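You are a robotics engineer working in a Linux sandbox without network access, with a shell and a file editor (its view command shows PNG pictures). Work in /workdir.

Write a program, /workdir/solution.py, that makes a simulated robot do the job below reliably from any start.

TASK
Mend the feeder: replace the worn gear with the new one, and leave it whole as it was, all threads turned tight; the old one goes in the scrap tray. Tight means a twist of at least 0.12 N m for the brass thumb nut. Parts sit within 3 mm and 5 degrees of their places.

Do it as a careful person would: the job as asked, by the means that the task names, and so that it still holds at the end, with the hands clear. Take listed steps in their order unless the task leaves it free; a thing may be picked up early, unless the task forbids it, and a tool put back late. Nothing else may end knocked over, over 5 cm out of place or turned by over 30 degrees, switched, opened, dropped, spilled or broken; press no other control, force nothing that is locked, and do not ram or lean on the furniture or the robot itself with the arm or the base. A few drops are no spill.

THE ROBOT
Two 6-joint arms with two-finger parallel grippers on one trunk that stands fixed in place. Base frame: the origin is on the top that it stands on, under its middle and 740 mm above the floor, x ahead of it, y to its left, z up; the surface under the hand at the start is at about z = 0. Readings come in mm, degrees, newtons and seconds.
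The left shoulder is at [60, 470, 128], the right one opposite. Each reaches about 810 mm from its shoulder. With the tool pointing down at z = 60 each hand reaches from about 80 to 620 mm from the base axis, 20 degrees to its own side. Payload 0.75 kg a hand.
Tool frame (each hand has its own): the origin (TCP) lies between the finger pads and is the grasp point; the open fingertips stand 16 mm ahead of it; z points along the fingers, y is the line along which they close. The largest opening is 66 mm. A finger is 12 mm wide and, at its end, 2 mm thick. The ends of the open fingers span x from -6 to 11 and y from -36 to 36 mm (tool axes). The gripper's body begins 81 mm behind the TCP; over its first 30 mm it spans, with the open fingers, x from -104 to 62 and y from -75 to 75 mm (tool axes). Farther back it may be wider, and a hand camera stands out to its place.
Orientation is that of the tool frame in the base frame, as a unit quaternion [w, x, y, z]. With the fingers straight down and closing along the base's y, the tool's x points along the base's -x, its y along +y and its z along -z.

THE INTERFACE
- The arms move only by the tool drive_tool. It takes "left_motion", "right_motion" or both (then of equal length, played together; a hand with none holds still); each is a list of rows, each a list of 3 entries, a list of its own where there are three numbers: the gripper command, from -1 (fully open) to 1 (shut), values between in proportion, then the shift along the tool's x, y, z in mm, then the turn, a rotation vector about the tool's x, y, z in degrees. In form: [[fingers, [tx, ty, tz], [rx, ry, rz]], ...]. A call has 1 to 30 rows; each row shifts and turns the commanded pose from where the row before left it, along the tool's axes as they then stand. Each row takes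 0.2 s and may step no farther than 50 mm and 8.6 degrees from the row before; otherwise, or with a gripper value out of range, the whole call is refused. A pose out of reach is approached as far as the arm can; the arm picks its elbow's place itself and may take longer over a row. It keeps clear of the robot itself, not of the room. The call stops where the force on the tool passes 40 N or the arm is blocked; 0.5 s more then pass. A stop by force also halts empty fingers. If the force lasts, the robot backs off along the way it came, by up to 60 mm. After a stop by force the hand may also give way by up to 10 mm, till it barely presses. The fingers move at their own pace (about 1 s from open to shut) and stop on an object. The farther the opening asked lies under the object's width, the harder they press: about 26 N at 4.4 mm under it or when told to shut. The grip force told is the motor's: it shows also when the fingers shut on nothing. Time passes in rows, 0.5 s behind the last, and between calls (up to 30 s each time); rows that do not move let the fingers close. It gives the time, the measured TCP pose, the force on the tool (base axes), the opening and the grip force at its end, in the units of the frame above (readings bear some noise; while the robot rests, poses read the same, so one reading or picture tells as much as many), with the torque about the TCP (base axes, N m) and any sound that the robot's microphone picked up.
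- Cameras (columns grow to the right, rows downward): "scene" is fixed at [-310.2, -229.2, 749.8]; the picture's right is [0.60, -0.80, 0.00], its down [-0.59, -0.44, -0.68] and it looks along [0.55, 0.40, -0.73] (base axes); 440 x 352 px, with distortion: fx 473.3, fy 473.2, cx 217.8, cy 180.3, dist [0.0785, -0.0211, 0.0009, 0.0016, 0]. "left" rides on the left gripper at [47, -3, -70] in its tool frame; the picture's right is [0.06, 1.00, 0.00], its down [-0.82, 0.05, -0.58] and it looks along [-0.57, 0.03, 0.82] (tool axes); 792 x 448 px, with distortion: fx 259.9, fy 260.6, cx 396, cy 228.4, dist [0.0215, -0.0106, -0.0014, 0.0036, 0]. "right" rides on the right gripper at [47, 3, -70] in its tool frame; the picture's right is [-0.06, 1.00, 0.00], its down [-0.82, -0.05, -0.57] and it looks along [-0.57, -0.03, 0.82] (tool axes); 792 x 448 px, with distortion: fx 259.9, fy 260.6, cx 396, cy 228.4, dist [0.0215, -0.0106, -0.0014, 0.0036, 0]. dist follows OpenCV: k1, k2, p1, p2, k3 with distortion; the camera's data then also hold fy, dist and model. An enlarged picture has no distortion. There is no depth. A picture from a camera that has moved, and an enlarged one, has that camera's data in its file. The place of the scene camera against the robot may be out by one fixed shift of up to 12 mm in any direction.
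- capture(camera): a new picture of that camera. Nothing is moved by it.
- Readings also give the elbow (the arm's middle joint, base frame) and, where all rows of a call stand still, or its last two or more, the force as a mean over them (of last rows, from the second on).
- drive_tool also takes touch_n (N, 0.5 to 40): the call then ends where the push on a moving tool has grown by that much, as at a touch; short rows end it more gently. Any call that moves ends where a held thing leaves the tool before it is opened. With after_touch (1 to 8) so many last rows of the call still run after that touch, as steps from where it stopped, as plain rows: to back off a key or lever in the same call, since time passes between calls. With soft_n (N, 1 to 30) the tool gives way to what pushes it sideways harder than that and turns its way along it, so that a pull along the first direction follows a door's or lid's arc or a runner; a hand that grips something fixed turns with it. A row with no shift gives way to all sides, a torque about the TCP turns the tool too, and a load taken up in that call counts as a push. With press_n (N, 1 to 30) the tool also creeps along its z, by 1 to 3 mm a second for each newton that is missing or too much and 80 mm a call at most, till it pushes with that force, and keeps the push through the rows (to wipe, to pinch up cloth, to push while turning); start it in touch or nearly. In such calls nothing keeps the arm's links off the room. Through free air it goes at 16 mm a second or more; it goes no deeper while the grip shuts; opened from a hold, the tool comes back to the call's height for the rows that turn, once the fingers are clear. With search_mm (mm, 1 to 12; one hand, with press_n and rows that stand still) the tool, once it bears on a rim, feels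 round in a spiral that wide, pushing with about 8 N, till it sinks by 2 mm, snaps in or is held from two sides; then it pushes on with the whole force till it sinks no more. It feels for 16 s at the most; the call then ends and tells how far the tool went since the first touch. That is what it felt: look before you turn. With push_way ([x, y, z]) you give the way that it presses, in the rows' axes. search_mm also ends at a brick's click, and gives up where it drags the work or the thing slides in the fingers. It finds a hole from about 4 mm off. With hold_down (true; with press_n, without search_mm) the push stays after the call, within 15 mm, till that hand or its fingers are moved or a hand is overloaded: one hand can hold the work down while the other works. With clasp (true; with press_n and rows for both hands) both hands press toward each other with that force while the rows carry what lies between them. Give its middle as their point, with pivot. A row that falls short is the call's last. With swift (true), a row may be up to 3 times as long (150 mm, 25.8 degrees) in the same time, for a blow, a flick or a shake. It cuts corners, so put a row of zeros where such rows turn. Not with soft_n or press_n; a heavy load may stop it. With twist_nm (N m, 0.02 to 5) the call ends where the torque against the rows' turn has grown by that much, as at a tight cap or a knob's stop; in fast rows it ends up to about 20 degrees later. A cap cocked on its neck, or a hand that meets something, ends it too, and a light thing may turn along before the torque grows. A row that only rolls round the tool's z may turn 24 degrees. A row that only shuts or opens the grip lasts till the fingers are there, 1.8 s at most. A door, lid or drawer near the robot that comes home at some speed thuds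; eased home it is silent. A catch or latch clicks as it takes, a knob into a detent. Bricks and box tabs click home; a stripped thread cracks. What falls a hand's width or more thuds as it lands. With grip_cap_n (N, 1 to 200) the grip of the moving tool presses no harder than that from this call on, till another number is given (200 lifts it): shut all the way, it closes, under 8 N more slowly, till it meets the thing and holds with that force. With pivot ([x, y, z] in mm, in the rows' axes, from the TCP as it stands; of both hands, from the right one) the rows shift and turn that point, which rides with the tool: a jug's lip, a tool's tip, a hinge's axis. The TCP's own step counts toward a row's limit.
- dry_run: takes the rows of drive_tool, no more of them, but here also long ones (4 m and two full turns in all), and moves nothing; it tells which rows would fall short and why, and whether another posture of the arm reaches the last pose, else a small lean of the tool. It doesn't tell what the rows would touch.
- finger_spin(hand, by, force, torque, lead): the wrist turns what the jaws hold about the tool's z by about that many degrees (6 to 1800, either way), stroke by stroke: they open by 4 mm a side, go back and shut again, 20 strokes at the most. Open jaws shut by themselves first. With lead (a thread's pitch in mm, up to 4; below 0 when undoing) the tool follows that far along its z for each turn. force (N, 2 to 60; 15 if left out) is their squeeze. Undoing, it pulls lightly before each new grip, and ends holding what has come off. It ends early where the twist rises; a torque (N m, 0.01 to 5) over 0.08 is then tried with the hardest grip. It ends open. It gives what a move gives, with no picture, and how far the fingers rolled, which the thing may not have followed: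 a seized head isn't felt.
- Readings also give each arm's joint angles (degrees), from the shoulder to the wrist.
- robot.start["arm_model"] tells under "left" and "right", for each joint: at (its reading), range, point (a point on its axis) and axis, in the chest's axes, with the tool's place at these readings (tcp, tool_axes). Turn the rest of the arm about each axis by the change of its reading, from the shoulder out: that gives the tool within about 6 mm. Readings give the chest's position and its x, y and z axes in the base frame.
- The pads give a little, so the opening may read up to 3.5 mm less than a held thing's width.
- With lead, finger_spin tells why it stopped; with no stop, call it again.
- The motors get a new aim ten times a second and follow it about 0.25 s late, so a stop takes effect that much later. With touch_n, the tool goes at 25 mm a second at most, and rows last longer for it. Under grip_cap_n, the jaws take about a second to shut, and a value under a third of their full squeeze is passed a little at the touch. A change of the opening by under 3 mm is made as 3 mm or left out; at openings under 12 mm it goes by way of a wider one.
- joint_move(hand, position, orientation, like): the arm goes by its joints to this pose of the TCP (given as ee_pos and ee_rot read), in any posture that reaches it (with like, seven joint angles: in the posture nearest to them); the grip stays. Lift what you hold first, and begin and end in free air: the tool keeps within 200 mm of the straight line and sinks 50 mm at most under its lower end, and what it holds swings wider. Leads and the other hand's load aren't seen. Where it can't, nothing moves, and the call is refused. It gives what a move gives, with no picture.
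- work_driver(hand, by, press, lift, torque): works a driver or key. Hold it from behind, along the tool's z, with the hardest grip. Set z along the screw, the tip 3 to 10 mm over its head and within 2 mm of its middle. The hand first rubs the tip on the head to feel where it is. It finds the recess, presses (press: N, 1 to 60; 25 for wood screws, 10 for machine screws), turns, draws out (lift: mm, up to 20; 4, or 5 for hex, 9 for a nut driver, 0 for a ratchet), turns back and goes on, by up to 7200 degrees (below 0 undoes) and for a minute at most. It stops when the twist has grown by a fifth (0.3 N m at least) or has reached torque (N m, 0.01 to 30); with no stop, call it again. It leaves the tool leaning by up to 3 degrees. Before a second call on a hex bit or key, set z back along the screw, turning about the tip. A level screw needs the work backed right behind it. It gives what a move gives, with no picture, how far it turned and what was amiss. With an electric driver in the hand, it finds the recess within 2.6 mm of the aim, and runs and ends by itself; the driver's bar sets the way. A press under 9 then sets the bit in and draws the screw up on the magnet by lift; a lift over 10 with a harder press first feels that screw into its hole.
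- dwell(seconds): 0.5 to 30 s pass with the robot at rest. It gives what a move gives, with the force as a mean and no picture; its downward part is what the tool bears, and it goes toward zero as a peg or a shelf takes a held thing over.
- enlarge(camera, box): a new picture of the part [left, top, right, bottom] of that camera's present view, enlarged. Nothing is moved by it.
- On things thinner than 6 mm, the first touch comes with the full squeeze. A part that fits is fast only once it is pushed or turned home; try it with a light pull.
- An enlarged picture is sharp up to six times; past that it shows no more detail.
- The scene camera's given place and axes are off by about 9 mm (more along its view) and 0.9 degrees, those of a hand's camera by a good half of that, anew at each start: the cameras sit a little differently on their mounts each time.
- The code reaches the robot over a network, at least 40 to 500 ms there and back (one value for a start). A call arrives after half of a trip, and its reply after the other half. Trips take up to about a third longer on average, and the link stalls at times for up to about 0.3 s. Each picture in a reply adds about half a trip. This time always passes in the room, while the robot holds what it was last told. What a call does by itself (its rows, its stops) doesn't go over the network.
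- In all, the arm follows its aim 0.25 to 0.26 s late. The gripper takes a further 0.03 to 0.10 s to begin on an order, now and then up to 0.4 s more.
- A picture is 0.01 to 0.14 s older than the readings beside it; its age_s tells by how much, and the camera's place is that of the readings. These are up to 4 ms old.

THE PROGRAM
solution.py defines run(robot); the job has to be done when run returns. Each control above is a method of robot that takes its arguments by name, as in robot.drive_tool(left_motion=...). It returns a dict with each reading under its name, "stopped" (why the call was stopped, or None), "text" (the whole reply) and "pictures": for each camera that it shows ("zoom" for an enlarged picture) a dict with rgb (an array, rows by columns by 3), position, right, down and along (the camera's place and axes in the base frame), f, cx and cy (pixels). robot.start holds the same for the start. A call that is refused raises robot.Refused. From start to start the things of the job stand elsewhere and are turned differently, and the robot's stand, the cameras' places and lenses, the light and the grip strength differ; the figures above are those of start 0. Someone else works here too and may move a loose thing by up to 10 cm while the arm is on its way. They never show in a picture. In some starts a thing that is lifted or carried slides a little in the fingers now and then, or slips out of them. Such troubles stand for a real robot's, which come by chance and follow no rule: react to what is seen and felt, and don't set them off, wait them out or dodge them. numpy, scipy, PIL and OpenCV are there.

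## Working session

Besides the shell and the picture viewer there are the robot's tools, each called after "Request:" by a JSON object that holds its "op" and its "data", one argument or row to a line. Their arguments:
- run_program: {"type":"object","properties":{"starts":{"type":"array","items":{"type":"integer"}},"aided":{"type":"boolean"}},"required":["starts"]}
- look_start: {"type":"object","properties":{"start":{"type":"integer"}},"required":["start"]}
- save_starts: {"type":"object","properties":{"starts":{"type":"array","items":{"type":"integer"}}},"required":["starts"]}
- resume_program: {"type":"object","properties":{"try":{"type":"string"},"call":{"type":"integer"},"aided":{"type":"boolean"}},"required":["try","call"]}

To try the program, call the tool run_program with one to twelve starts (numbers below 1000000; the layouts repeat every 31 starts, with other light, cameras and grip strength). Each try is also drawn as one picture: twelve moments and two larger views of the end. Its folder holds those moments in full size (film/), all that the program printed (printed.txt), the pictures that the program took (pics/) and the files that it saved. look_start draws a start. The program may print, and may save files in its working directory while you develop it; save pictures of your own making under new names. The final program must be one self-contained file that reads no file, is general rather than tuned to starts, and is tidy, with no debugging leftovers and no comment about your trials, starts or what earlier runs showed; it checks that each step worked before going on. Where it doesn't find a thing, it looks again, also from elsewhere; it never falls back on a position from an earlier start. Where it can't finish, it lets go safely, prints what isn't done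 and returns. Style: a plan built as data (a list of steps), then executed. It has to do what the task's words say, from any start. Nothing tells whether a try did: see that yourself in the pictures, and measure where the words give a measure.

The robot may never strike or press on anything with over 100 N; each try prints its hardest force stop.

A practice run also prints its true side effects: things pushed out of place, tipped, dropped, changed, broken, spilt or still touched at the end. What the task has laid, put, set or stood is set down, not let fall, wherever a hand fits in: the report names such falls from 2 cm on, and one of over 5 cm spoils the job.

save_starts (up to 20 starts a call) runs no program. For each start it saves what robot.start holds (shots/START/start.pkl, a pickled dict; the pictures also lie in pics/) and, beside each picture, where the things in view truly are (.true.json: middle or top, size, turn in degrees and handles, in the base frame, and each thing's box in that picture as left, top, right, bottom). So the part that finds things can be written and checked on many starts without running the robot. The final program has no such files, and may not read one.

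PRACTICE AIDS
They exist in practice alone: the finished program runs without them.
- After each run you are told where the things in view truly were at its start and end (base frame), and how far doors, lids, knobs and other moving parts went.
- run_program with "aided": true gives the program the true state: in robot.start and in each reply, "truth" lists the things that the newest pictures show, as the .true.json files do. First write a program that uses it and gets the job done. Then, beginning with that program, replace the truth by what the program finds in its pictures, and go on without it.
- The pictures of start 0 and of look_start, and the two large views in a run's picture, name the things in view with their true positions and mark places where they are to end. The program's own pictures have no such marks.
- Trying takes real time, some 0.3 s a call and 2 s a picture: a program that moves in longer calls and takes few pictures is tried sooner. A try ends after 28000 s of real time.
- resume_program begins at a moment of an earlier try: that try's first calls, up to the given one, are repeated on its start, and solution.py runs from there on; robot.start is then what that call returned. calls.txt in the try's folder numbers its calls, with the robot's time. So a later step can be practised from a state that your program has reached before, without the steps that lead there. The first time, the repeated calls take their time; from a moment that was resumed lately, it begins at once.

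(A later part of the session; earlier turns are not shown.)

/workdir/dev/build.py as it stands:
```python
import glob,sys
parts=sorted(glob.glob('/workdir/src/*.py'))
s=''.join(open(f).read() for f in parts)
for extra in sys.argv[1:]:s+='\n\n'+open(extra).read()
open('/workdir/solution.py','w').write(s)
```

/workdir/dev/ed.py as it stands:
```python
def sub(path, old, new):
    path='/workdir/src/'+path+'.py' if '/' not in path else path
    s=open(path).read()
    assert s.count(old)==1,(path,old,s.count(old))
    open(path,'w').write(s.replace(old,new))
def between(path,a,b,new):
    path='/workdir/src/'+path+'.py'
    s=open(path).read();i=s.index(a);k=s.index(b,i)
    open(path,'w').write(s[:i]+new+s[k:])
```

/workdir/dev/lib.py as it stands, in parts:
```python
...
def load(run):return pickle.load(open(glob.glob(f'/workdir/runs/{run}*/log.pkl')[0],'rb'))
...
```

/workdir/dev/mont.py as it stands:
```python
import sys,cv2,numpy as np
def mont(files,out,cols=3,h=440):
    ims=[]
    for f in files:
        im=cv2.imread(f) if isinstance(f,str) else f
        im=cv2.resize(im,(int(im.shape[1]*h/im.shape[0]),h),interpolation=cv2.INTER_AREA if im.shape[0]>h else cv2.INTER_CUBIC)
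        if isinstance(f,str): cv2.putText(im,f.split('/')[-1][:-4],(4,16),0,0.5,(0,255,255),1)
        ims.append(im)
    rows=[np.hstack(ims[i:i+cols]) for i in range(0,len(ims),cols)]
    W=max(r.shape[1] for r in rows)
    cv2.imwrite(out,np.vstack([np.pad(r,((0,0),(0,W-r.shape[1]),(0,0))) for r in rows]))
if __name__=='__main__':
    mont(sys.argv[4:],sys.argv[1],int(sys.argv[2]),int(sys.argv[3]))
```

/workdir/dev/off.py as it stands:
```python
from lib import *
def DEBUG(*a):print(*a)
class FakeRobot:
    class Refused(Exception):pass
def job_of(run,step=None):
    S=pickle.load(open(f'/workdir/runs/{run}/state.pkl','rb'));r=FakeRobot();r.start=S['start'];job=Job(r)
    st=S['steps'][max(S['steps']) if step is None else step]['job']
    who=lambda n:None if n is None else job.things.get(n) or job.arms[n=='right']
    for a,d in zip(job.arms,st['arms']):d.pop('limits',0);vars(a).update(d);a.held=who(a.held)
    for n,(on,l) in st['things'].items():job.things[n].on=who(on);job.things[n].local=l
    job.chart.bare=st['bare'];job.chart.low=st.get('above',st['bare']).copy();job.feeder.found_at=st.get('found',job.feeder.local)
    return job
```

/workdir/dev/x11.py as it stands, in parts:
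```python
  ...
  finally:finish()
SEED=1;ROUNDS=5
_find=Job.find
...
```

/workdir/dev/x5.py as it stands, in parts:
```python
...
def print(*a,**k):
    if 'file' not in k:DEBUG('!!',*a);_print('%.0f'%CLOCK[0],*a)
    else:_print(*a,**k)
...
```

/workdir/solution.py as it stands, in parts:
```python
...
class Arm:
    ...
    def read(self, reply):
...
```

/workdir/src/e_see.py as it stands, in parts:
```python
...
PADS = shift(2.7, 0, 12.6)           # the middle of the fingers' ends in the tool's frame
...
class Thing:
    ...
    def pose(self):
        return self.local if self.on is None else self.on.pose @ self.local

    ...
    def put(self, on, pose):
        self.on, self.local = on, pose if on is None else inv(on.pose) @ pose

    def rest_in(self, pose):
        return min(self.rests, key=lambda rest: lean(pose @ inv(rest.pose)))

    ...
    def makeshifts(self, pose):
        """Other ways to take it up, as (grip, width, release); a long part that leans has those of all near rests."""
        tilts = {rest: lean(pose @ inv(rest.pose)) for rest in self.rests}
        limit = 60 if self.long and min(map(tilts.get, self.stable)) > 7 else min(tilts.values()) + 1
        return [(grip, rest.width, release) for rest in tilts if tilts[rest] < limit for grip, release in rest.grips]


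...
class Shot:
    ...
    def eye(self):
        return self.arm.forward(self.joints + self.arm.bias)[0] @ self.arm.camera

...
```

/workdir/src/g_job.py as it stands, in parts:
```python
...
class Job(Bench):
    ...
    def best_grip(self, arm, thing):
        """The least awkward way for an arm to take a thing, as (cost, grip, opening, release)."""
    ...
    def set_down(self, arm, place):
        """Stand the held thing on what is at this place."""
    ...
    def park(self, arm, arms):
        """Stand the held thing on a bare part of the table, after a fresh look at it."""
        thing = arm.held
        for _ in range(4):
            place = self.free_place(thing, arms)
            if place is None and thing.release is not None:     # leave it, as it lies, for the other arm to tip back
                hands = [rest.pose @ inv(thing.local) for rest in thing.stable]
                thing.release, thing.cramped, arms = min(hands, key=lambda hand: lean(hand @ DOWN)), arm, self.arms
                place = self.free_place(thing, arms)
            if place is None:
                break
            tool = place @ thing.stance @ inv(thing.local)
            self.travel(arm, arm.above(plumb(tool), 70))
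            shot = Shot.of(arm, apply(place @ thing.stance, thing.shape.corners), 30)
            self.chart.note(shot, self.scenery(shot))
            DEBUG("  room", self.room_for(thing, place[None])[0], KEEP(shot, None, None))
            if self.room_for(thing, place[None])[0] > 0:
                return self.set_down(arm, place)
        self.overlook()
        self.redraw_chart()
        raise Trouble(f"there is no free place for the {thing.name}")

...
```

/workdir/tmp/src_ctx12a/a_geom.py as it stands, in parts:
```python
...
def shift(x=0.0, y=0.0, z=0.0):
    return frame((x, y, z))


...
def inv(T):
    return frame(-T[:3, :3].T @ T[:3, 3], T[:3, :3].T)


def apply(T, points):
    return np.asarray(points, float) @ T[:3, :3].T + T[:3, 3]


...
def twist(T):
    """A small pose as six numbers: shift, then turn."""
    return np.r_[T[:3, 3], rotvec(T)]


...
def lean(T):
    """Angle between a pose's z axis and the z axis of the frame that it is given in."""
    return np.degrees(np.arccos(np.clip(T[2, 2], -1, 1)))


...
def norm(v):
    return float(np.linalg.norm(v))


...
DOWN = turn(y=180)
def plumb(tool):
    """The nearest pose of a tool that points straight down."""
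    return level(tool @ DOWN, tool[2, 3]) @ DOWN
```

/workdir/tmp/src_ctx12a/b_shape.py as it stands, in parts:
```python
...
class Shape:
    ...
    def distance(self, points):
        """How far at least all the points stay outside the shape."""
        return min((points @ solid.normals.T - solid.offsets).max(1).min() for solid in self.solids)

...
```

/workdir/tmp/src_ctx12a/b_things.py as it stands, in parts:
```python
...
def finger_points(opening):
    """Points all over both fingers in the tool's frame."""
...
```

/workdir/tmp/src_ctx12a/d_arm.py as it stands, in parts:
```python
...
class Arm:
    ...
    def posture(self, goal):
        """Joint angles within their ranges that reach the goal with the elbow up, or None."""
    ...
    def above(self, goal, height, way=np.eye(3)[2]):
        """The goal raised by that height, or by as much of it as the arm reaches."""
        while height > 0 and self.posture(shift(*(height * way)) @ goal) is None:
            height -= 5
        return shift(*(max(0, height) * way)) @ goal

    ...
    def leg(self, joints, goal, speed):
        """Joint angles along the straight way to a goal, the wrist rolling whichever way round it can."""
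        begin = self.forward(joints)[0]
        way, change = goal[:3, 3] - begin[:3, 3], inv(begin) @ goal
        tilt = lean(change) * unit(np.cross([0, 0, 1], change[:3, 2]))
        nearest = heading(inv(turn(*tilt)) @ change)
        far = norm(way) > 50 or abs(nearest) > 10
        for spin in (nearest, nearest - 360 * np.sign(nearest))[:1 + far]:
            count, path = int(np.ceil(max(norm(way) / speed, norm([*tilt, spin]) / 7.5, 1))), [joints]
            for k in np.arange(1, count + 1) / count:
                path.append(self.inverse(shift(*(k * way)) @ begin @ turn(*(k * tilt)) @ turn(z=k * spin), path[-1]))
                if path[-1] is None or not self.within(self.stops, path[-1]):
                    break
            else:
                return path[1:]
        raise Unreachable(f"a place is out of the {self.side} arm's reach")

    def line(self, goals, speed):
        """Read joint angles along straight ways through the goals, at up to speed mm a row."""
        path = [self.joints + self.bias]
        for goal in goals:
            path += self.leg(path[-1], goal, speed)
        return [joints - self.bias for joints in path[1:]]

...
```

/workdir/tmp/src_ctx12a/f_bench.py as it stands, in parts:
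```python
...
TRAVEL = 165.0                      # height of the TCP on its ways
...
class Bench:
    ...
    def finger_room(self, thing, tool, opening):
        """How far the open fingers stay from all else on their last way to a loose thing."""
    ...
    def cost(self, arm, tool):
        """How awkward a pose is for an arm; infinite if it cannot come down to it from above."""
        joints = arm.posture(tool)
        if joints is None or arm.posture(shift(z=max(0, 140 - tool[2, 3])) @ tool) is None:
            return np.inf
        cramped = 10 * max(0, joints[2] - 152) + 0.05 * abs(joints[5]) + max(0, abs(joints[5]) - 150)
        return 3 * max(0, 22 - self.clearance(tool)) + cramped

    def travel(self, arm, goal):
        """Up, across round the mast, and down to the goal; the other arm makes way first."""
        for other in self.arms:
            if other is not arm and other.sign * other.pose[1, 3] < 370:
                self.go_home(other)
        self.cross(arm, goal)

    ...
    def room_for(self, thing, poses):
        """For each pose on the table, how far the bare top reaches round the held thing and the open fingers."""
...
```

```bash
cd /workdir/dev; python3 build.py 2>/dev/null; cat lib.py | head -20; cat > t27.py <<'E'
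from off import *
import time
job=job_of('054_start74')
L=pickle.load(open('/workdir/runs/054_start74/log.pkl','rb'))
e=L[24];eye=e['pose']@e['cam']
th=job.things['lever'];job.feeder.local=eye@e['things']['feeder'];th.put(None,eye@e['T'])
print(lean(th.pose),th.rest_in(th.pose).angle,twist(inv(job.feeder.pose)@th.pose))
for arm in job.arms:
    t=time.time();c,g,o,r=job.best_grip(arm,th)
    if g is not None:print(arm.side,c,o,lean(th.pose@g@DOWN),r is not None and lean(r@inv(g)),job.finger_room(th,th.pose@g,o),apply(g,PADS[:3,3]),time.time()-t)
for g,w,r in th.makeshifts(th.pose):
  print('   ',w,apply(g,PADS[:3,3]).round(),round(lean(th.pose@g@DOWN)),round(lean(r@inv(g))),round(job.finger_room(th,th.pose@g,w+11),1),round(job.cost(job.arms[0],th.pose@g),1),'self',round(th.shape.distance(apply(g,finger_points(w+11))),1))
E
python3 t27.py
```

```text
import glob,pickle,sys,json,time
sys.path.insert(0,'/workdir/dev')
for f in sorted(glob.glob('/workdir/src/[a-z]_*.py')): exec(compile(open(f).read(),f,'exec'))
from mont import mont
np.set_printoptions(precision=2,suppress=True,linewidth=200)
def draw(v,things,scale=2,gamma=0.7,hide=(),crop=True):
    im=(255*(v.rgb/255.)**gamma).astype(np.uint8)[:,:,::-1]
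    im=cv2.resize(im,None,fx=scale,fy=scale,interpolation=cv2.INTER_CUBIC);allp=[]
    for i,(s,T) in enumerate(things):
        p,n,st,w,k=v.outline(s,T,[t for j,t in enumerate(things) if j!=i]+list(hide))
        if len(p)==0:continue
        px=v.project(apply(T,p));o,c=v.find_edges(px,n,st,2.5);allp.append(px)
        for q,oo,cc in zip(px,o,c):
            col=(0,255,0) if cc>.3 and abs(oo)<1.5 else (255,0,255)
            cv2.circle(im,tuple(np.round(((q+.5)*scale-.5)*4).astype(int)),4,col,-1,cv2.LINE_AA,2)
    if crop and allp:
        a=np.vstack(allp);lo=np.maximum(0,(a.min(0)-25)*scale).astype(int);hi=((a.max(0)+25)*scale).astype(int)
        im=im[lo[1]:hi[1],lo[0]:hi[0]]
    return im
def ortho(v,T,z,ext=(-60,60,-50,50),s=8):
178.2989289900021 180 [  -9.53  -27.72   78.63 -174.82  -35.09   -0.26]
left 286.4592437760553 23 14.382451293201255 132.0 7.2888030367001875 [  0. -55.   4.] 0.19202637672424316
right 352.3437752511086 23 1.7010710099978865 128.0 4.35529791740165 [  0. -55.   4.] 0.23461318016052246
    12 [  0. -42.   4.] 31 140 -4.9 4.7 self 5.5
    12 [  0. -42.   4.] 14 132 -4.5 3.7 self 5.5
    12 [  0. -42.   4.] 2 128 -3.7 3.0 self 5.5
    12 [  0. -42.   4.] 18 132 -5.0 2.6 self 5.5
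    12 [  0. -42.   4.] 34 140 -5.0 2.3 self 5.5
    12 [  0. -42.   4.] 35 140 -4.9 6.7 self 5.5
    12 [  0. -42.   4.] 18 132 -5.0 6.4 self 5.5
    12 [  0. -42.   4.] 2 128 -4.5 6.0 self 5.5
    12 [  0. -42.   4.] 14 132 -5.2 5.2 self 5.5
    12 [  0. -42.   4.] 30 140 -4.8 19.3 self 5.5
    12 [  0. -55.   4.] 31 140 8.0 4.8 self 5.5
    12 [  0. -55.   4.] 14 132 6.7 3.8 self 5.5
    12 [  0. -55.   4.] 2 128 4.4 3.1 self 5.5
    12 [  0. -55.   4.] 18 132 0.0 2.6 self 5.5
    12 [  0. -55.   4.] 34 140 -1.9 2.3 self 5.5
    12 [  0. -55.   4.] 35 140 -1.3 6.6 self 5.5
    12 [  0. -55.   4.] 18 132 1.8 6.4 self 5.5
    12 [  0. -55.   4.] 2 128 5.8 5.9 self 5.5
    12 [  0. -55.   4.] 14 132 7.3 5.1 self 5.5
    12 [  0. -55.   4.] 30 140 7.3 44.5 self 5.5
    12 [ 0. -1.  4.] 31 140 2.0 4.5 self 5.1
    12 [ 0. -1.  4.] 14 132 2.6 3.4 self 5.5
    12 [ 0. -1.  4.] 2 128 3.5 2.8 self 5.5
    12 [ 0. -1.  4.] 18 132 2.4 2.4 self 5.5
    12 [ 0. -1.  4.] 34 140 1.7 2.3 self 5.5
    12 [ 0. -1.  4.] 35 140 1.2 6.7 self 5.5
    12 [ 0. -1.  4.] 18 132 2.1 6.6 self 5.5
    12 [ 0. -1.  4.] 2 128 3.4 6.2 self 5.5
    12 [ 0. -1.  4.] 14 132 2.6 5.5 self 5.5
    12 [ 0. -1.  4.] 30 140 1.8 4.5 self 4.6
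```

```bash
cd /workdir; sed -i 's/^SEED=1;ROUNDS=5/SEED=2;ROUNDS=5/' dev/x11.py; python3 dev/build.py dev/xh.py dev/x11.py; python3 -c "import ast;ast.parse(open('solution.py').read())"
```

```text
(no output)
```

Request:
{"op": "resume_program", "data": {
  "try": "044_start74",
  "call": 237,
  "aided": true
}}

```text
start 74: the program ran to its end; ended at 920 s after 250 calls; force stops 0; side effects: none; picture: runs/055_start74/film.png
truly, at the start (base frame, mm): filament feeder middle [209.0, 31.0, 46.0], turned -63.0 degrees; new gear middle [138.0, 230.0, 16.0], turned 102.0 degrees; idler lever middle [208.0, 14.0, 68.0], turned -63.0 degrees; feeder cover middle [209.0, 31.0, 89.0], turned -63.0 degrees; brass thumb nut middle [193.0, 62.0, 93.0], turned -63.0 degrees; brass thumb nut middle [225.0, 0.0, 93.0], turned -63.0 degrees; worn gear middle [209.0, 31.0, 65.0], turned -63.0 degrees; scrap tray top [167.0, -121.0, 4.0], turned -71.0 degrees; feeder leaflet middle [396.0, 133.0, 133.0], turned -89.0 degrees; spares board middle [154.0, 252.0, 8.0], turned -126.0 degrees; scrap tray middle [167.0, -121.0, 11.0], turned -71.0 degrees
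truly, at the end (base frame, mm): filament feeder middle [208.0, 32.0, 46.0], turned -63.0 degrees; new gear middle [138.0, 230.0, 16.0], turned 102.0 degrees; idler lever middle [50.0, 131.0, 9.0], turned 147.0 degrees; feeder cover middle [216.0, 374.0, 9.0], turned -60.0 degrees; brass thumb nut middle [111.0, 135.0, 7.0], turned 60.0 degrees; brass thumb nut middle [207.0, 167.0, 7.0], turned 91.0 degrees; worn gear middle [209.0, 32.0, 65.0], turned -64.0 degrees; scrap tray top [167.0, -121.0, 4.0], turned -71.0 degrees; spares board middle [154.0, 252.0, 8.0], turned -126.0 degrees; feeder leaflet middle [396.0, 133.0, 133.0], turned -89.0 degrees; scrap tray middle [167.0, -121.0, 11.0], turned -71.0 degrees
resume /workdir/runs/044_start74/state.pkl 7 0.0
Trouble: the lever was dropped.
round 0 ok cpu 36 s 279
Trouble: the lever was dropped.
round 1 ok cpu 15 s 57
Trouble: a place is out of the right arm's reach.
Trouble: a place is out of the left arm's reach.
Trouble: the lever is not to be seen.
Trouble: the left arm has no way to a place.
Trouble: the left arm has no way to a place.
Trouble: the left arm has no way to a place.
cannot drop
```

```bash
cd /workdir; grep -v "TEXT\|lower" runs/055_start74/debug.txt | tail -70 | cut -c1-220; tail -12 runs/055_start74/trace.txt | cut -c1-250
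```

```text
559     route 92.18 7 [-20.93 125.79  91.34]
566   room 8.00 #19
573   down lever [-22.54  94.04   4.79] 0.80
586   identify lever [  1.     1.     0.79   0.79   0.54   0.54 188.67 188.67 110.11 110.11  18.77  18.77] [-45.9  116.21   4.92] 91.39 #20
598   cross [481  89 471  91 471  91 467  91 456  85 325  93 325  89 227 148] 8 ['#21', '#22']
598     route 315.65 5 [-21.88 112.75 116.25]
604     route 154.03 7 [ 11.7  129.71 116.25]
610   lever 10 0.81 [-0.66 -1.22 -1.23 -0.3   0.17 -0.08] at [-45.67 114.33   3.91] #23
610   grip cost 117.88 slant 32.00 rest 90 to 4.00 room 20.17
623   lever 25 0.96 [-3.11 -2.4   1.63 -0.09  1.14 -0.14] at [-42.85 113.62   7.02] #24
628   lever 6 0.96 [ 0.79  0.75  0.35 -0.12 -0.03 -0.05] at [-43.1  114.4    6.22] #25
634     settle 4  [ 1.07 -0.69 -1.08 -0.06  0.54  0.34]
639   take lever [ 0.34  0.06  0.95 -0.28 -0.2   0.3 ] -4.90
640   opening 12.60
643   place lever 47.10 (array([  0., 216.]), np.float64(-149.99999999999997))
656   room 8.00 #26
664   down lever [ -0.24 217.65   1.13] 2.79
676   identify lever [  1.     1.     0.71   0.71   0.54   0.54 161.03 161.03  65.89  65.89   9.03   9.03] [-28.53 210.22  -1.49] 1.25 #27
687   cross [487   1 486   1 486   1 484   1 479   1 114   0  34  54 -18  64] 8 ['#28', '#29']
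694   lever 10 0.96 [-0.37 -0.39  0.96 -0.16 -0.1  -0.03] at [-28.05 210.06  -0.02] #30
694   grip cost 65.46 slant 0.00 rest 0 to False room 19.99
702   lever 25 1.00 [-0.29  0.32 -0.61  0.59 -0.09  0.1 ] at [-28.2  209.66  -0.63] #31
704   lever 6 0.93 [-0.25 -0.86 -0.39 -0.23  0.01  0.05] at [-27.33 209.85  -1.02] #32
711   take lever [ 0.07 -0.49  0.7  -0.71  0.15  0.16] -6.50
712   opening 11.50
715   in hand lever 0.82 [-0.34  0.    0.08  0.28  0.42 -0.14] #33
715   place lever 16.05 (array([ 60., 180.]), np.float64(0.0))
721   room 22.40 #34
721   in hand lever 0.80 [ 0.01 -0.04  0.15  0.08 -0.13 -0.07] #35
728   down lever [ 54.   152.9   -1.71] 0.59
733   lever 5 0.91 [-0.17  0.39  0.31 -0.22  0.2   0.05] at [ 58.81 181.25  -0.78] #36
735 == step 7 set_aside ('lever',) call 157
735   grip cost 4.28 slant 0.00 rest 0 to False room 20.08
738   lever 25 0.98 [-0.17  0.34  1.33  0.13 -0.04  0.01] at [ 58.63 181.58   0.55] #37
741   lever 6 0.93 [ 0.33 -0.19 -0.88 -0.15 -0.01  0.04] at [ 58.97 181.39  -0.33] #38
746   take lever [-0.72 -0.42  0.79 -0.74 -0.02 -0.13] 0.30
748   opening 11.50
750   in hand lever 0.80 [-0.69 -0.04  0.31 -0.25 -0.62  0.42] #39
758 !! DROP lever 29.12 -12.27 109.27
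762    truth [([188.0, -41.0, 20.0], 108.0, 92)]
770   overview #40
773   overview #41
777   overview #42
783   overview #43
786   overview #44
789   overview #45
789   sighting lever 0.63 [164.49   0.51  -2.9 ] 16.06 0.45
789   sighting lever 0.99 [186.91 -48.68   3.66] 6.31 90.79
789   sighting lever 0.76 [210.45 -70.16   6.44] -44.17 90.15
789   sighting lever 0.58 [192.19 -17.79  21.49] -169.28 179.64
802   identify lever [ 0.96  0.96  0.63  0.63  0.68  0.68 94.08 94.08 55.39 55.39 54.13 54.13] [189.3  -44.28  -1.72] 90.35 #46
812   cross [393  93 387  94 315  86 293  87 292  87 155 142] 6 ['#47', '#48']
819   lever 10 0.93 [-0.18 -3.68 -2.54  0.01  0.05 -0.06] at [173.52   1.36  22.59] #49
819    found [170.23 -28.65  23.25] lean 92.54 from feeder [ 36.07 -67.5   23.25]
822 == step 7 set_aside ('lever',) call 200
822   grip cost 190.90 slant 46.39 rest 90 to 8.14 room 5.54
824     route 292.69 5 [125.01 -38.23  74.84]
830   lever 25 0.90 [ 1.77  1.78 -5.22 -1.76 -0.37  0.81] at [178.04   4.63  24.16] #50
836   grip cost 183.26 slant 4.39 rest 90 to 44.00 room 6.95
838     route 275.95 5 [ 200. -400.  300.]
850   lever 25 0.82 [ -8.81 -16.34 -19.6   -3.52   0.87   0.04] at [201.14  -8.83  20.42] #51
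856     settle 3  [ 0.5  -0.83  4.24 -0.31  0.06 -0.04]
856   lever 6 0.99 [-1.29 -0.46 -0.94  0.32 -0.09  0.03] at [202.23  -9.41  19.32] #52
864   take lever [ 0.37 -0.48 -0.85 -0.19 -0.07  0.04] -1.90
865   opening 19.20
873   place lever 33.68 (array([ 60., 132.]), np.float64(59.99999999999999))
879   room 14.39 #53
883   place lever 33.68 (array([ 60., 132.]), np.float64(59.99999999999999))
886   room 14.39 #54
902   down lever [ 61.25 133.32  -1.32] 43.34
239 t903.4 l n2 g1.00 [3.6, -5.3, -2.1, 1.2, 0.6, 0.1] p[73.6, 172.1, 20.0] q[115.2, 3.8, 151.9, -91.0, 44.2, -110.6] F[0.0, 4.6, 9.5] T[-0.01, 0.33, -0.07] w19.2/28 
240 t904.6 l n1 g-0.07 [0.0, 0.0, 0.0, 0.0, 0.0, 0.0] p[77.2, 169.9, 24.8] q[114.7, 3.3, 151.9, -91.6, 44.9, -111.0] F[0.3, 8.4, 20.4] T[0.27, 0.21, -0.06] w32.6/0 
241 t906.3 l n5 g-0.07 [-4.0, -0.0, -23.1, -0.3, 0.0, 0.4] p[66.1, 187.4, 30.9] q[118.9, -0.6, 153.1, -83.4, 45.6, -116.1] F[-2.2, -7.1, -6.2] T[0.06, 0.2, -0.18] w35.1/0 
242 t907.5 l n1 g-0.07 [0.0, 0.0, 0.0, 0.0, 0.0, 0.0] p[66.3, 187.8, 31.0] q[118.9, -0.7, 153.2, -83.3, 45.6, -116.2] F[-1.6, -7.1, -4.8] T[0.07, 0.18, -0.16] w35.1/0 
243 t910.1 l n9 g-0.07 [-7.9, 5.2, -33.8, -1.3, -0.6, 0.8] p[52.0, 214.5, 49.2] q[126.3, -8.3, 154.7, -70.9, 50.1, -125.2] F[-2.2, -5.3, -5.3] T[0.02, 0.19, -0.18] w35.1/0 
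244 t911.0 r n1 g-0.03 [0.0, 0.0, 0.0, 0.0, 0.0, 0.0] p[204.1, -421.4, 294.8] q[25.6, -37.7, 109.9, -5.5, 107.2, 26.1] F[-0.6, -0.2, 0.2] T[0.0, 0.01, 0.0] w34.0/0 
245 t912.0 l n1 g-0.07 [0.0, 0.0, 0.0, 0.0, 0.0, 0.0] p[52.2, 214.7, 49.3] q[126.3, -8.4, 154.7, -70.8, 50.1, -125.2] F[-3.1, -5.0, -4.2] T[0.03, 0.17, -0.16] w35.1/0 
246 t914.6 l n9 g-0.07 [-5.2, 4.3, -35.4, -1.4, -0.2, 1.0] p[37.0, 240.9, 68.8] q[134.4, -16.0, 154.8, -59.3, 56.9, -133.2] F[-0.5, -2.0, -4.9] T[-0.05, 0.19, -0.2] w35.1/0 
247 t915.5 r n1 g-0.03 [0.0, 0.0, 0.0, 0.0, 0.0, 0.0] p[204.1, -421.4, 294.8] q[25.6, -37.7, 109.9, -5.5, 107.2, 26.1] F[-0.1, -0.1, -0.2] T[-0.01, 0.02, 0.01] w34.0/0 
248 t916.5 l n1 g-0.07 [0.0, 0.0, 0.0, 0.0, 0.0, 0.0] p[36.9, 240.9, 69.0] q[134.4, -16.0, 154.7, -59.3, 56.9, -133.2] F[0.5, -1.7, -4.5] T[-0.02, 0.15, -0.19] w35.1/0 
249 t919.0 l n9 g-0.07 [-4.8, 2.9, -36.8, -1.1, 0.1, 0.9] p[22.5, 266.1, 89.9] q[143.3, -22.5, 153.6, -50.7, 65.9, -137.7] F[1.4, -0.6, -6.4] T[-0.07, 0.2, -0.19] w35.1/0 
250 t920.0 r n1 g-0.03 [0.0, 0.0, 0.0, 0.0, 0.0, 0.0] p[204.1, -421.4, 294.8] q[25.6, -37.7, 109.9, -5.5, 107.2, 26.1] F[0.4, 0.9, 0.3] T[0.01, 0.01, -0.02] w34.0/0 
```

View /workdir/runs/055_start74/film.png

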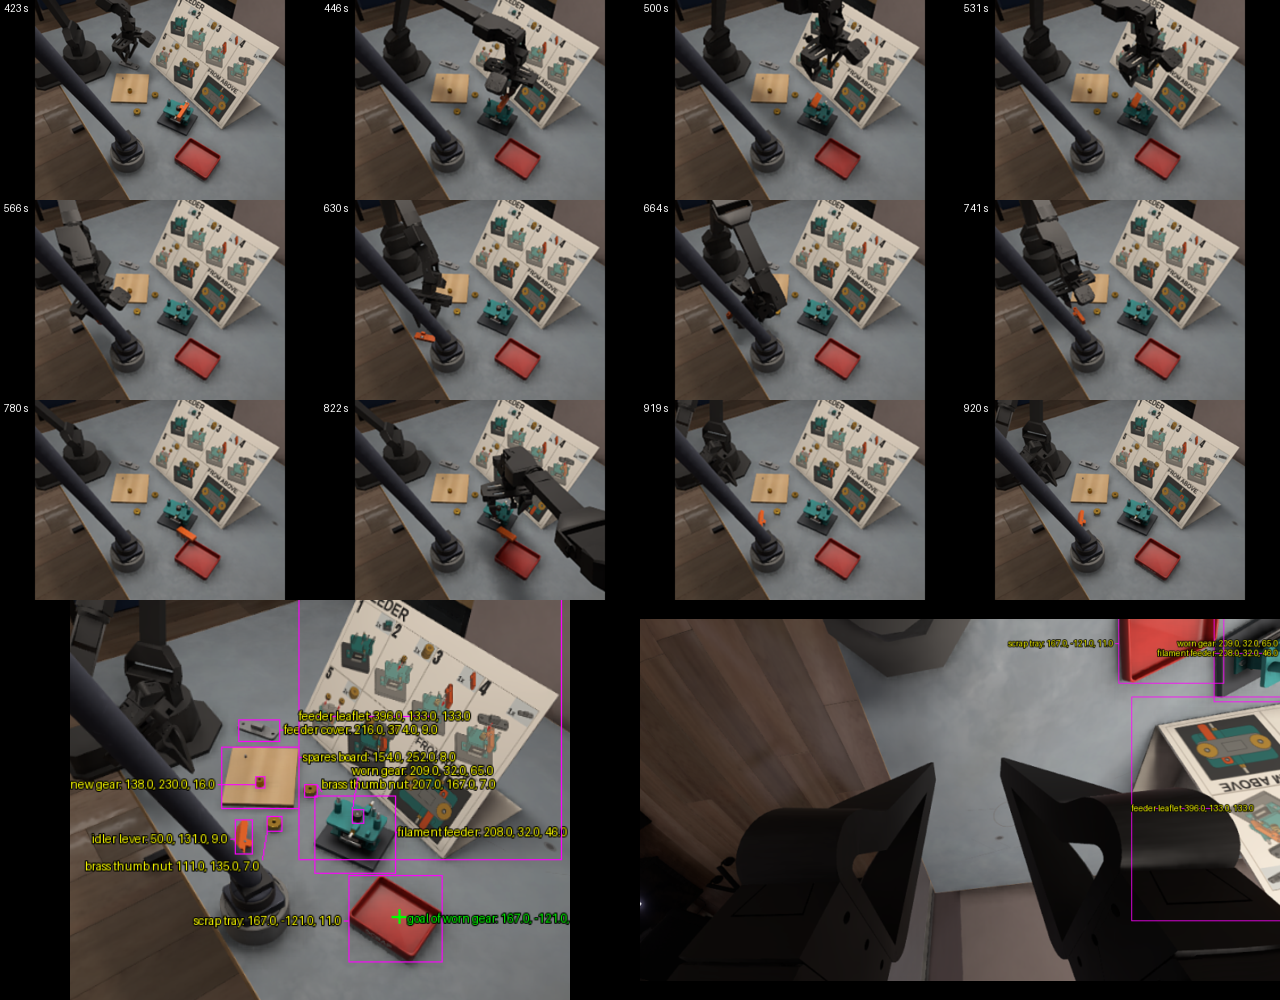

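```bash
cd /workdir; awk '$1>=822' runs/055_start74/debug.txt | grep -v "lower" | cut -c1-260 | head -40; awk -F't' '{split($2,a," "); if (a[1]>=822 && a[1]<=903) print}' runs/055_start74/trace.txt | cut -c1-200; cd dev; cat > t28.py <<'E'
from off import *
job=job_of('055_start74')
print(job.arms[0].stops.T, job.arms[0].limits.T)
E
python3 t28.py
```

```text
822 == step 7 set_aside ('lever',) call 200
822   grip cost 190.90 slant 46.39 rest 90 to 8.14 room 5.54
824     route 292.69 5 [125.01 -38.23  74.84]
830   lever 25 0.90 [ 1.77  1.78 -5.22 -1.76 -0.37  0.81] at [178.04   4.63  24.16] #50
831     TEXT right hand out of reach, approached as far as the arm can: row 1 (row 1: the arm would meet the robot's body; short by 5.0 mm and 0.0 degrees)
836   grip cost 183.26 slant 4.39 rest 90 to 44.00 room 6.95
838     route 275.95 5 [ 200. -400.  300.]
850   lever 25 0.82 [ -8.81 -16.34 -19.6   -3.52   0.87   0.04] at [201.14  -8.83  20.42] #51
856     settle 3  [ 0.5  -0.83  4.24 -0.31  0.06 -0.04]
856   lever 6 0.99 [-1.29 -0.46 -0.94  0.32 -0.09  0.03] at [202.23  -9.41  19.32] #52
864   take lever [ 0.37 -0.48 -0.85 -0.19 -0.07  0.04] -1.90
865   opening 19.20
873   place lever 33.68 (array([ 60., 132.]), np.float64(59.99999999999999))
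879   room 14.39 #53
883   place lever 33.68 (array([ 60., 132.]), np.float64(59.99999999999999))
886   room 14.39 #54
902   down lever [ 61.25 133.32  -1.32] 43.34
201 t824.5 r n1 g-0.03 [0.0, 0.0, 0.0, 0.0, 0.0, 0.0] p[194.2, -22.1, 117.6] q[76.4, 24.1, 77.7, -7.2, 79.4, 4.5] F[-0.6, -1.7, 1.6] T[0.15, 0.06, 0.01] w34.0/0 
202 t829.7 r n21 g-0.03 [9.1, 121.7, 1.9, 43.2, -15.0, -52.1] p[128.6, -35.3, 72.4] q[95.7, 9.9, 124.6, -78.8, 34.7, 31.2] F[0.1, 2.1, 3.4] T[-0.05, -0.08, -0.22] w34.0/0 
204 t831.1 r n5 g-0.03 [-4.0, -6.1, 39.1, 0.4, 1.4, 1.2] p[131.9, -36.9, 65.2] q[95.2, 10.7, 124.7, -78.7, 34.4, 31.0] F[0.1, -6.9, 1.6] T[0.02, 0.0, 0.1] w34.0/0 
205 t832.1 l n1 g-1.00 [0.0, 0.0, 0.0, 0.0, 0.0, 0.0] p[193.4, 401.0, 292.1] q[24.1, -35.3, 109.0, 2.6, 110.1, 24.8] F[1.5, -0.3, 1.3] T[-0.01, 0.01, 0.01] w65.9/0 
206 t833.1 r n1 g-0.03 [0.0, 0.0, 0.0, 0.0, 0.0, 0.0] p[131.9, -36.5, 65.2] q[95.2, 10.8, 124.6, -78.7, 34.4, 31.0] F[0.4, -6.9, 1.0] T[0.03, 0.0, 0.11] w34.0/0 
207 t835.7 r n9 g-0.03 [-0.1, -4.4, -36.9, 0.7, 0.1, 0.2] p[115.8, -50.2, 87.4] q[98.7, 6.1, 125.8, -73.0, 38.3, 27.0] F[0.3, 7.1, -4.4] T[0.06, 0.08, 0.22] w34.0/0 
208 t838.0 l n1 g0.06 [0.0, 0.0, 0.0, 0.0, 0.0, 0.0] p[193.3, 401.0, 292.2] q[24.1, -35.3, 109.0, 2.6, 110.1, 24.8] F[-1.6, 0.6, -2.5] T[-0.05, -0.18, 0.04] w31.1/0 
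209 t844.9 r n29 g-0.03 [257.7, -244.5, -148.0, -42.5, 17.9, 126.9] p[204.9, -420.8, 291.6] q[25.7, -37.3, 110.4, -5.6, 107.1, 26.2] F[0.7, 0.3, -5.6] T[0.02, -0.27, -0.02] w34.0/0 
210 t849.5 l n19 g0.06 [-225.3, -377.1, 163.8, -4.6, -1.4, 78.5] p[143.9, -62.1, 113.5] q[82.3, 45.7, 41.1, -3.5, 98.2, 3.2] F[3.6, -24.5, 2.9] T[0.18, 0.07, -0.01] w31.1/0 
212 t852.5 l n9 g0.06 [-14.2, 40.6, 61.7, 1.8, 1.5, 3.2] p[188.3, -64.1, 70.2] q[77.3, 48.6, 43.7, -2.1, 91.9, -4.2] F[0.9, -3.5, 4.1] T[0.26, -0.01, 0.05] w31.1/0 
213 t853.7 l n2 g0.06 [1.0, 2.6, 7.6, -0.0, 0.3, 0.2] p[189.5, -63.3, 62.8] q[77.0, 48.9, 44.7, -1.9, 90.9, -4.9] F[0.8, -4.2, 4.4] T[0.28, -0.02, 0.02] w31.1/0 
214 t854.8 l n2 g0.06 [1.8, 1.6, 0.1, -0.2, 0.5, -0.5] p[190.5, -61.0, 59.3] q[77.0, 48.9, 45.3, -2.3, 90.9, -4.5] F[-1.0, 6.2, 0.5] T[-0.24, 0.01, -0.06] w31.1/0 
215 t856.0 l n2 g0.06 [-2.4, 0.4, 0.0, -0.0, -0.7, 0.2] p[190.6, -61.5, 57.9] q[77.0, 49.1, 45.3, -2.3, 90.7, -4.5] F[-2.8, 10.9, 0.5] T[0.22, 0.04, 0.0] w31.1/0 
217 t857.6 l n2 g0.06 [-1.5, 1.8, 0.1, 0.1, -0.5, -0.6] p[192.9, -63.7, 57.4] q[76.9, 49.5, 44.6, -2.3, 90.6, -4.4] F[0.5, -3.3, 2.1] T[0.26, 0.02, 0.03] w31.1/0 
218 t859.4 l n5 g0.06 [1.0, -0.1, 17.1, 0.2, 0.1, -0.0] p[193.0, -61.5, 38.5] q[76.8, 49.5, 48.1, -2.3, 87.1, -4.3] F[2.4, -11.1, 0.8] T[0.26, -0.01, -0.02] w31.1/0 
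219 t860.6 l n2 g0.06 [-1.2, 0.8, -4.4, 0.1, -0.3, 0.1] p[194.2, -60.7, 38.9] q[76.6, 49.5, 48.0, -2.0, 87.3, -4.5] F[-2.3, 9.2, -2.8] T[-0.05, -0.08, -0.01] w31.1/0 
220 t861.8 l n2 g0.06 [-0.5, -0.8, -2.3, -0.1, -0.1, -0.2] p[194.5, -61.8, 41.8] q[76.6, 49.5, 47.5, -2.0, 87.6, -4.5] F[-4.0, 14.0, -2.6] T[-0.2, -0.11, -0.04] w31.1/0 
221 t863.0 l n2 g0.06 [0.4, -0.9, -0.1, -0.0, 0.1, -0.0] p[194.1, -61.5, 43.0] q[76.6, 49.5, 47.2, -2.0, 88.0, -4.5] F[-3.2, 15.2, -2.3] T[-0.24, -0.08, -0.06] w31.1/0 
222 t864.1 l n2 g0.06 [1.2, -0.9, 3.7, -0.2, 0.3, 0.1] p[193.1, -61.1, 42.0] q[76.7, 49.5, 47.5, -2.2, 87.9, -4.4] F[-3.4, 13.7, -1.9] T[-0.26, 0.0, 0.0] w31.1/0 
223 t865.3 l n1 g1.00 [0.0, 0.0, 0.0, 0.0, 0.0, 0.0] p[193.1, -61.3, 42.0] q[76.7, 49.6, 47.5, -2.2, 87.9, -4.4] F[-0.1, -4.6, 3.1] T[0.3, 0.06, -0.03] w19.2/28 
224 t871.6 l n28 g1.00 [3.2, 4.5, -77.3, 0.1, 0.4, 0.4] p[194.8, -64.6, 121.3] q[76.6, 53.1, 25.4, -2.2, 106.7, -5.5] F[-4.7, 18.9, -3.4] T[-0.24, -0.02, -0.03] w19.2/28 
225 t872.8 l n1 g1.00 [0.0, 0.0, 0.0, 0.0, 0.0, 0.0] p[195.1, -64.6, 121.4] q[76.6, 53.2, 25.3, -2.2, 106.8, -5.5] F[-5.5, 17.8, -3.5] T[-0.22, -0.04, 0.01] w19.2/28 
226 t878.8 l n24 g1.00 [173.6, 153.0, 68.8, 2.3, -5.1, -130.0] p[66.0, 200.4, 64.9] q[88.2, -6.0, 130.1, 0.9, 57.8, 136.2] F[1.0, -1.4, 3.7] T[0.2, -0.04, -0.09] w19.2/28 
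228 t881.8 l n9 g1.00 [-1.3, 1.5, -37.8, 0.4, 0.5, 0.1] p[67.3, 205.4, 94.8] q[87.9, -9.7, 127.4, 0.9, 65.0, 136.0] F[0.4, -0.1, -5.9] T[-0.24, 0.0, 0.02] w19.2/28 
229 t882.8 r n1 g-0.03 [0.0, 0.0, 0.0, 0.0, 0.0, 0.0] p[204.3, -421.3, 294.6] q[25.6, -37.7, 109.9, -5.5, 107.2, 26.1] F[0.8, 1.4, -0.4] T[0.0, -0.02, 0.0] w34.0/0 
230 t885.5 l n8 g1.00 [25.4, -14.2, 11.5, -0.5, -0.1, -0.2] p[61.8, 173.3, 92.8] q[88.9, -4.2, 121.9, 1.3, 64.2, 137.0] F[0.4, -0.5, 3.5] T[0.19, -0.06, -0.05] w19.2/28 
232 t893.0 l n30 g1.00 [1.1, -0.8, 39.9, -3.1, -14.0, 221.2] p[71.4, 169.6, 52.3] q[103.6, -8.5, 142.7, -45.1, 35.4, -33.3] F[-0.2, -1.7, 3.6] T[0.06, 0.01, 0.07] w19.2/28 
233 t897.3 l n18 g1.00 [-0.1, 3.4, 15.8, 1.3, 17.2, 132.2] p[73.5, 161.3, 37.6] q[114.1, 0.7, 151.4, -92.5, 43.9, -109.1] F[-0.2, -2.3, 3.1] T[0.08, 0.26, -0.03] w19.2/28 
234 t898.5 l n2 g1.00 [-7.9, 11.2, -1.8, -2.9, -2.3, 2.0] p[72.0, 172.7, 28.3] q[114.8, 0.8, 151.6, -87.3, 42.8, -115.1] F[-0.7, -1.1, 0.2] T[-0.03, -0.13, -0.04] w19.2/28 
235 t899.4 l n1 g1.00 [-3.3, 4.0, 3.3, -0.1, -0.6, 0.7] p[72.6, 173.0, 24.6] q[114.5, 1.6, 151.7, -88.2, 42.5, -114.6] F[-1.1, -1.7, 2.0] T[-0.04, -0.18, 0.17] w19.2/28 
236 t900.4 l n1 g1.00 [-1.4, 2.1, 2.1, 0.0, -0.2, 0.3] p[73.3, 173.4, 21.0] q[114.7, 2.6, 151.8, -89.1, 42.8, -113.2] F[0.4, 1.3, 7.0] T[-0.02, 0.34, -0.08] w19.2/28 
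237 t901.3 l n1 g1.00 [-1.7, 2.8, 2.7, 0.0, -0.3, 0.0] p[73.5, 173.2, 19.9] q[114.8, 3.2, 151.8, -89.8, 43.1, -111.7] F[-0.6, 5.4, 14.7] T[-0.03, 0.34, -0.12] w19.2/28 
238 t902.3 l n1 g1.00 [-0.4, 1.0, 1.4, 0.1, -0.0, -0.4] p[73.6, 172.5, 20.0] q[115.0, 3.6, 151.9, -90.7, 43.7, -110.6] F[-2.5, 9.4, 21.3] T[0.23, 0.29, -0.09] w19.2/28 
[[-175. -104.    2. -175. -105. -175.]
 [ 175.   70.  178.  175.  126.  175.]] [[-171. -100.   30. -100.   18. -171.]
 [ 171.   66.  174.  100.  122.  171.]]
```

```bash
cd /workdir/dev; cat > t28.py <<'E'
from off import *
job=job_of('055_start74')
arm=job.arms[0]
for q in ([118.9, -0.6, 153.1, -83.4, 45.6, -116.1],[126.3, -8.3, 154.7, -70.9, 50.1, -125.2],[143.3, -22.5, 153.6, -50.7, 65.9, -137.7]):
    arm.joints=np.array(q);p=arm.pose
    e=arm.above(p,TRAVEL-p[2,3]);print(p[:3,3],lean(p@DOWN),e[:3,3],arm.posture(p),arm.posture(e),arm.posture(plumb(e)))
    for goals in ([e],[e,plumb(e)],[e,plumb(e),shift(200,400,300)@DOWN]):
        try:print(len(goals),arm.line(goals,35)[-1])
        except Unreachable as x:print(len(goals),'unreachable')
E
python3 t28.py; grep -n "def plumb" -A8 ../src/a_geom.py
```

```text
[ 59.09 182.13  30.69] 48.27040506200806 [ 59.09 182.13 165.  ] [ 118.9    -0.68  152.76  -84.69   44.02 -116.09] [ 118.91  -25.51  140.44  -54.94   57.71 -161.42] [ 90.18 -11.99 115.3    0.03  76.67 137.71]
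1 [ 118.91  -25.43  140.78  -53.66   59.28 -161.43]
2 unreachable
3 unreachable
[ 45.17 208.94  49.58] 47.36587438355518 [ 45.17 208.94 165.  ] [ 126.3    -8.38  154.36  -72.19   48.52 -125.19] [ 126.3   -28.75  142.2   -52.4    64.2  -159.83] [ 93.25 -17.01 120.02   0.03  76.97 140.38]
1 [ 126.3   -28.67  142.54  -51.11   65.78 -159.85]
2 unreachable
3 unreachable
[ 16.02 260.18  91.84] 45.29152485856213 [ 16.02 260.18 165.  ] [ 143.3   -22.58  153.26  -51.99   64.32 -137.69] [ 143.3   -32.92  143.75  -46.7    77.34 -153.6 ] [101.84 -26.37 127.6    0.02  78.73 147.94]
1 [ 143.3   -32.83  144.09  -45.41   78.92 -153.61]
2 unreachable
3 unreachable
85:def plumb(tool):
86-    """The nearest pose of a tool that points straight down."""
87-    return level(tool @ DOWN, tool[2, 3]) @ DOWN
```

```bash
cd /workdir; PYTHONPATH=dev python3 - <<'E'
from ed import *
sub('d_arm','''        far = norm(way) > 50 or abs(nearest) > 10
        for spin in (nearest, nearest - 360 * np.sign(nearest))[:1 + far]:
''','''        far = norm(way) > 50 or norm([*tilt, nearest]) > 10
        for spin in sorted([nearest, nearest - 360, nearest + 360], key=abs)[:3 if far else 1]:
''')
sub('g_job','''            if self.room_for(thing, place[None])[0] > 0:
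                return self.set_down(arm, place)
''','''            if self.room_for(thing, place[None])[0] > 0:
                if lean(tool @ DOWN) > 10:                          # the wrist may have to roll a long way round
                    self.travel(arm, arm.above(tool, 40))
                return self.set_down(arm, place)
''')
E
cd dev; python3 t28.py; cd ..; sed -i 's/^SEED=2;ROUNDS=5/SEED=3;ROUNDS=6/' dev/x11.py; python3 dev/build.py dev/xh.py dev/x11.py
```

```text
[ 59.09 182.13  30.69] 48.27040506200806 [ 59.09 182.13 165.  ] [ 118.9    -0.68  152.76  -84.69   44.02 -116.09] [ 118.91  -25.51  140.44  -54.94   57.71 -161.42] [ 90.18 -11.99 115.3    0.03  76.67 137.71]
1 [ 118.91  -25.43  140.78  -53.66   59.28 -161.43]
2 [ 90.18 -11.91 115.64   1.32  78.24 137.7 ]
3 [ 26.55 -35.96 108.09   1.31 109.92  26.49]
[ 45.17 208.94  49.58] 47.36587438355518 [ 45.17 208.94 165.  ] [ 126.3    -8.38  154.36  -72.19   48.52 -125.19] [ 126.3   -28.75  142.2   -52.4    64.2  -159.83] [ 93.25 -17.01 120.02   0.03  76.97 140.38]
1 [ 126.3   -28.67  142.54  -51.11   65.78 -159.85]
2 [ 93.25 -16.93 120.36   1.32  78.54 140.37]
3 [ 26.55 -35.96 108.09   1.31 109.92  26.49]
[ 16.02 260.18  91.84] 45.29152485856213 [ 16.02 260.18 165.  ] [ 143.3   -22.58  153.26  -51.99   64.32 -137.69] [ 143.3   -32.92  143.75  -46.7    77.34 -153.6 ] [101.84 -26.37 127.6    0.02  78.73 147.94]
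1 [ 143.3   -32.83  144.09  -45.41   78.92 -153.61]
2 [101.84 -26.28 127.95   1.31  80.31 147.93]
3 [ 26.55 -35.96 108.09   1.31 109.92  26.49]
```

Request:
{"op": "resume_program", "data": {
  "try": "044_start80",
  "call": 236,
  "aided": true
}}

```text
start 80: the program ran to its end; ended at 733 s after 201 calls; force stops 0; side effects: feeder lever is still touched; picture: runs/056_start80/film.png
truly, at the start (base frame, mm): filament feeder middle [200.0, 104.0, 46.0], turned -147.0 degrees; idler lever middle [183.0, 103.0, 68.0], turned -147.0 degrees; feeder cover middle [200.0, 104.0, 89.0], turned -147.0 degrees; brass thumb nut middle [229.0, 123.0, 93.0], turned -147.0 degrees; brass thumb nut middle [171.0, 84.0, 93.0], turned -147.0 degrees; scrap tray top [184.0, -128.0, 4.0], turned -84.0 degrees; scrap tray middle [184.0, -128.0, 11.0], turned -84.0 degrees; feeder leaflet middle [423.0, 178.0, 133.0], turned -98.0 degrees; spares board middle [161.0, 301.0, 8.0], turned -60.0 degrees
truly, at the end (base frame, mm): filament feeder middle [195.0, 105.0, 46.0], turned -152.0 degrees; idler lever middle [304.0, -67.0, 32.0], turned 87.0 degrees; feeder cover middle [58.0, 253.0, 9.0], turned -86.0 degrees; brass thumb nut middle [98.0, 176.0, 7.0], turned -35.0 degrees; brass thumb nut middle [173.0, -17.0, 7.0], turned -20.0 degrees; worn gear middle [195.0, 105.0, 65.0], turned -152.0 degrees; scrap tray top [184.0, -128.0, 4.0], turned -84.0 degrees; scrap tray middle [184.0, -128.0, 11.0], turned -84.0 degrees; feeder leaflet middle [423.0, 178.0, 133.0], turned -98.0 degrees; spares board middle [161.0, 301.0, 8.0], turned -60.0 degrees
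resume /workdir/runs/044_start80/state.pkl 7 0.0
Trouble: the lever was dropped.
round 0 ok cpu 7 s 45
Trouble: the lever is not between the fingers.
Traceback (most recent call last):
  File "solution.py", line 2222, in run
    if job.carry_out(drop,name):print('cannot drop');return
       ~~~~~~~~~~~~~^^^^^^^^^^^
  File "solution.py", line 2090, in carry_out
    return action(self, *(self.things[name] for name in names))
  File "solution.py", line 2217, in drop
    job.travel(arm,job.feeder.pose@shift(dx,dy,z)@turn(z=spins[0])@shift(*-thing.middle*[1,1,0])@inv(thing.local))
                                                         ~~~~~^^^
IndexError: list index out of range
```

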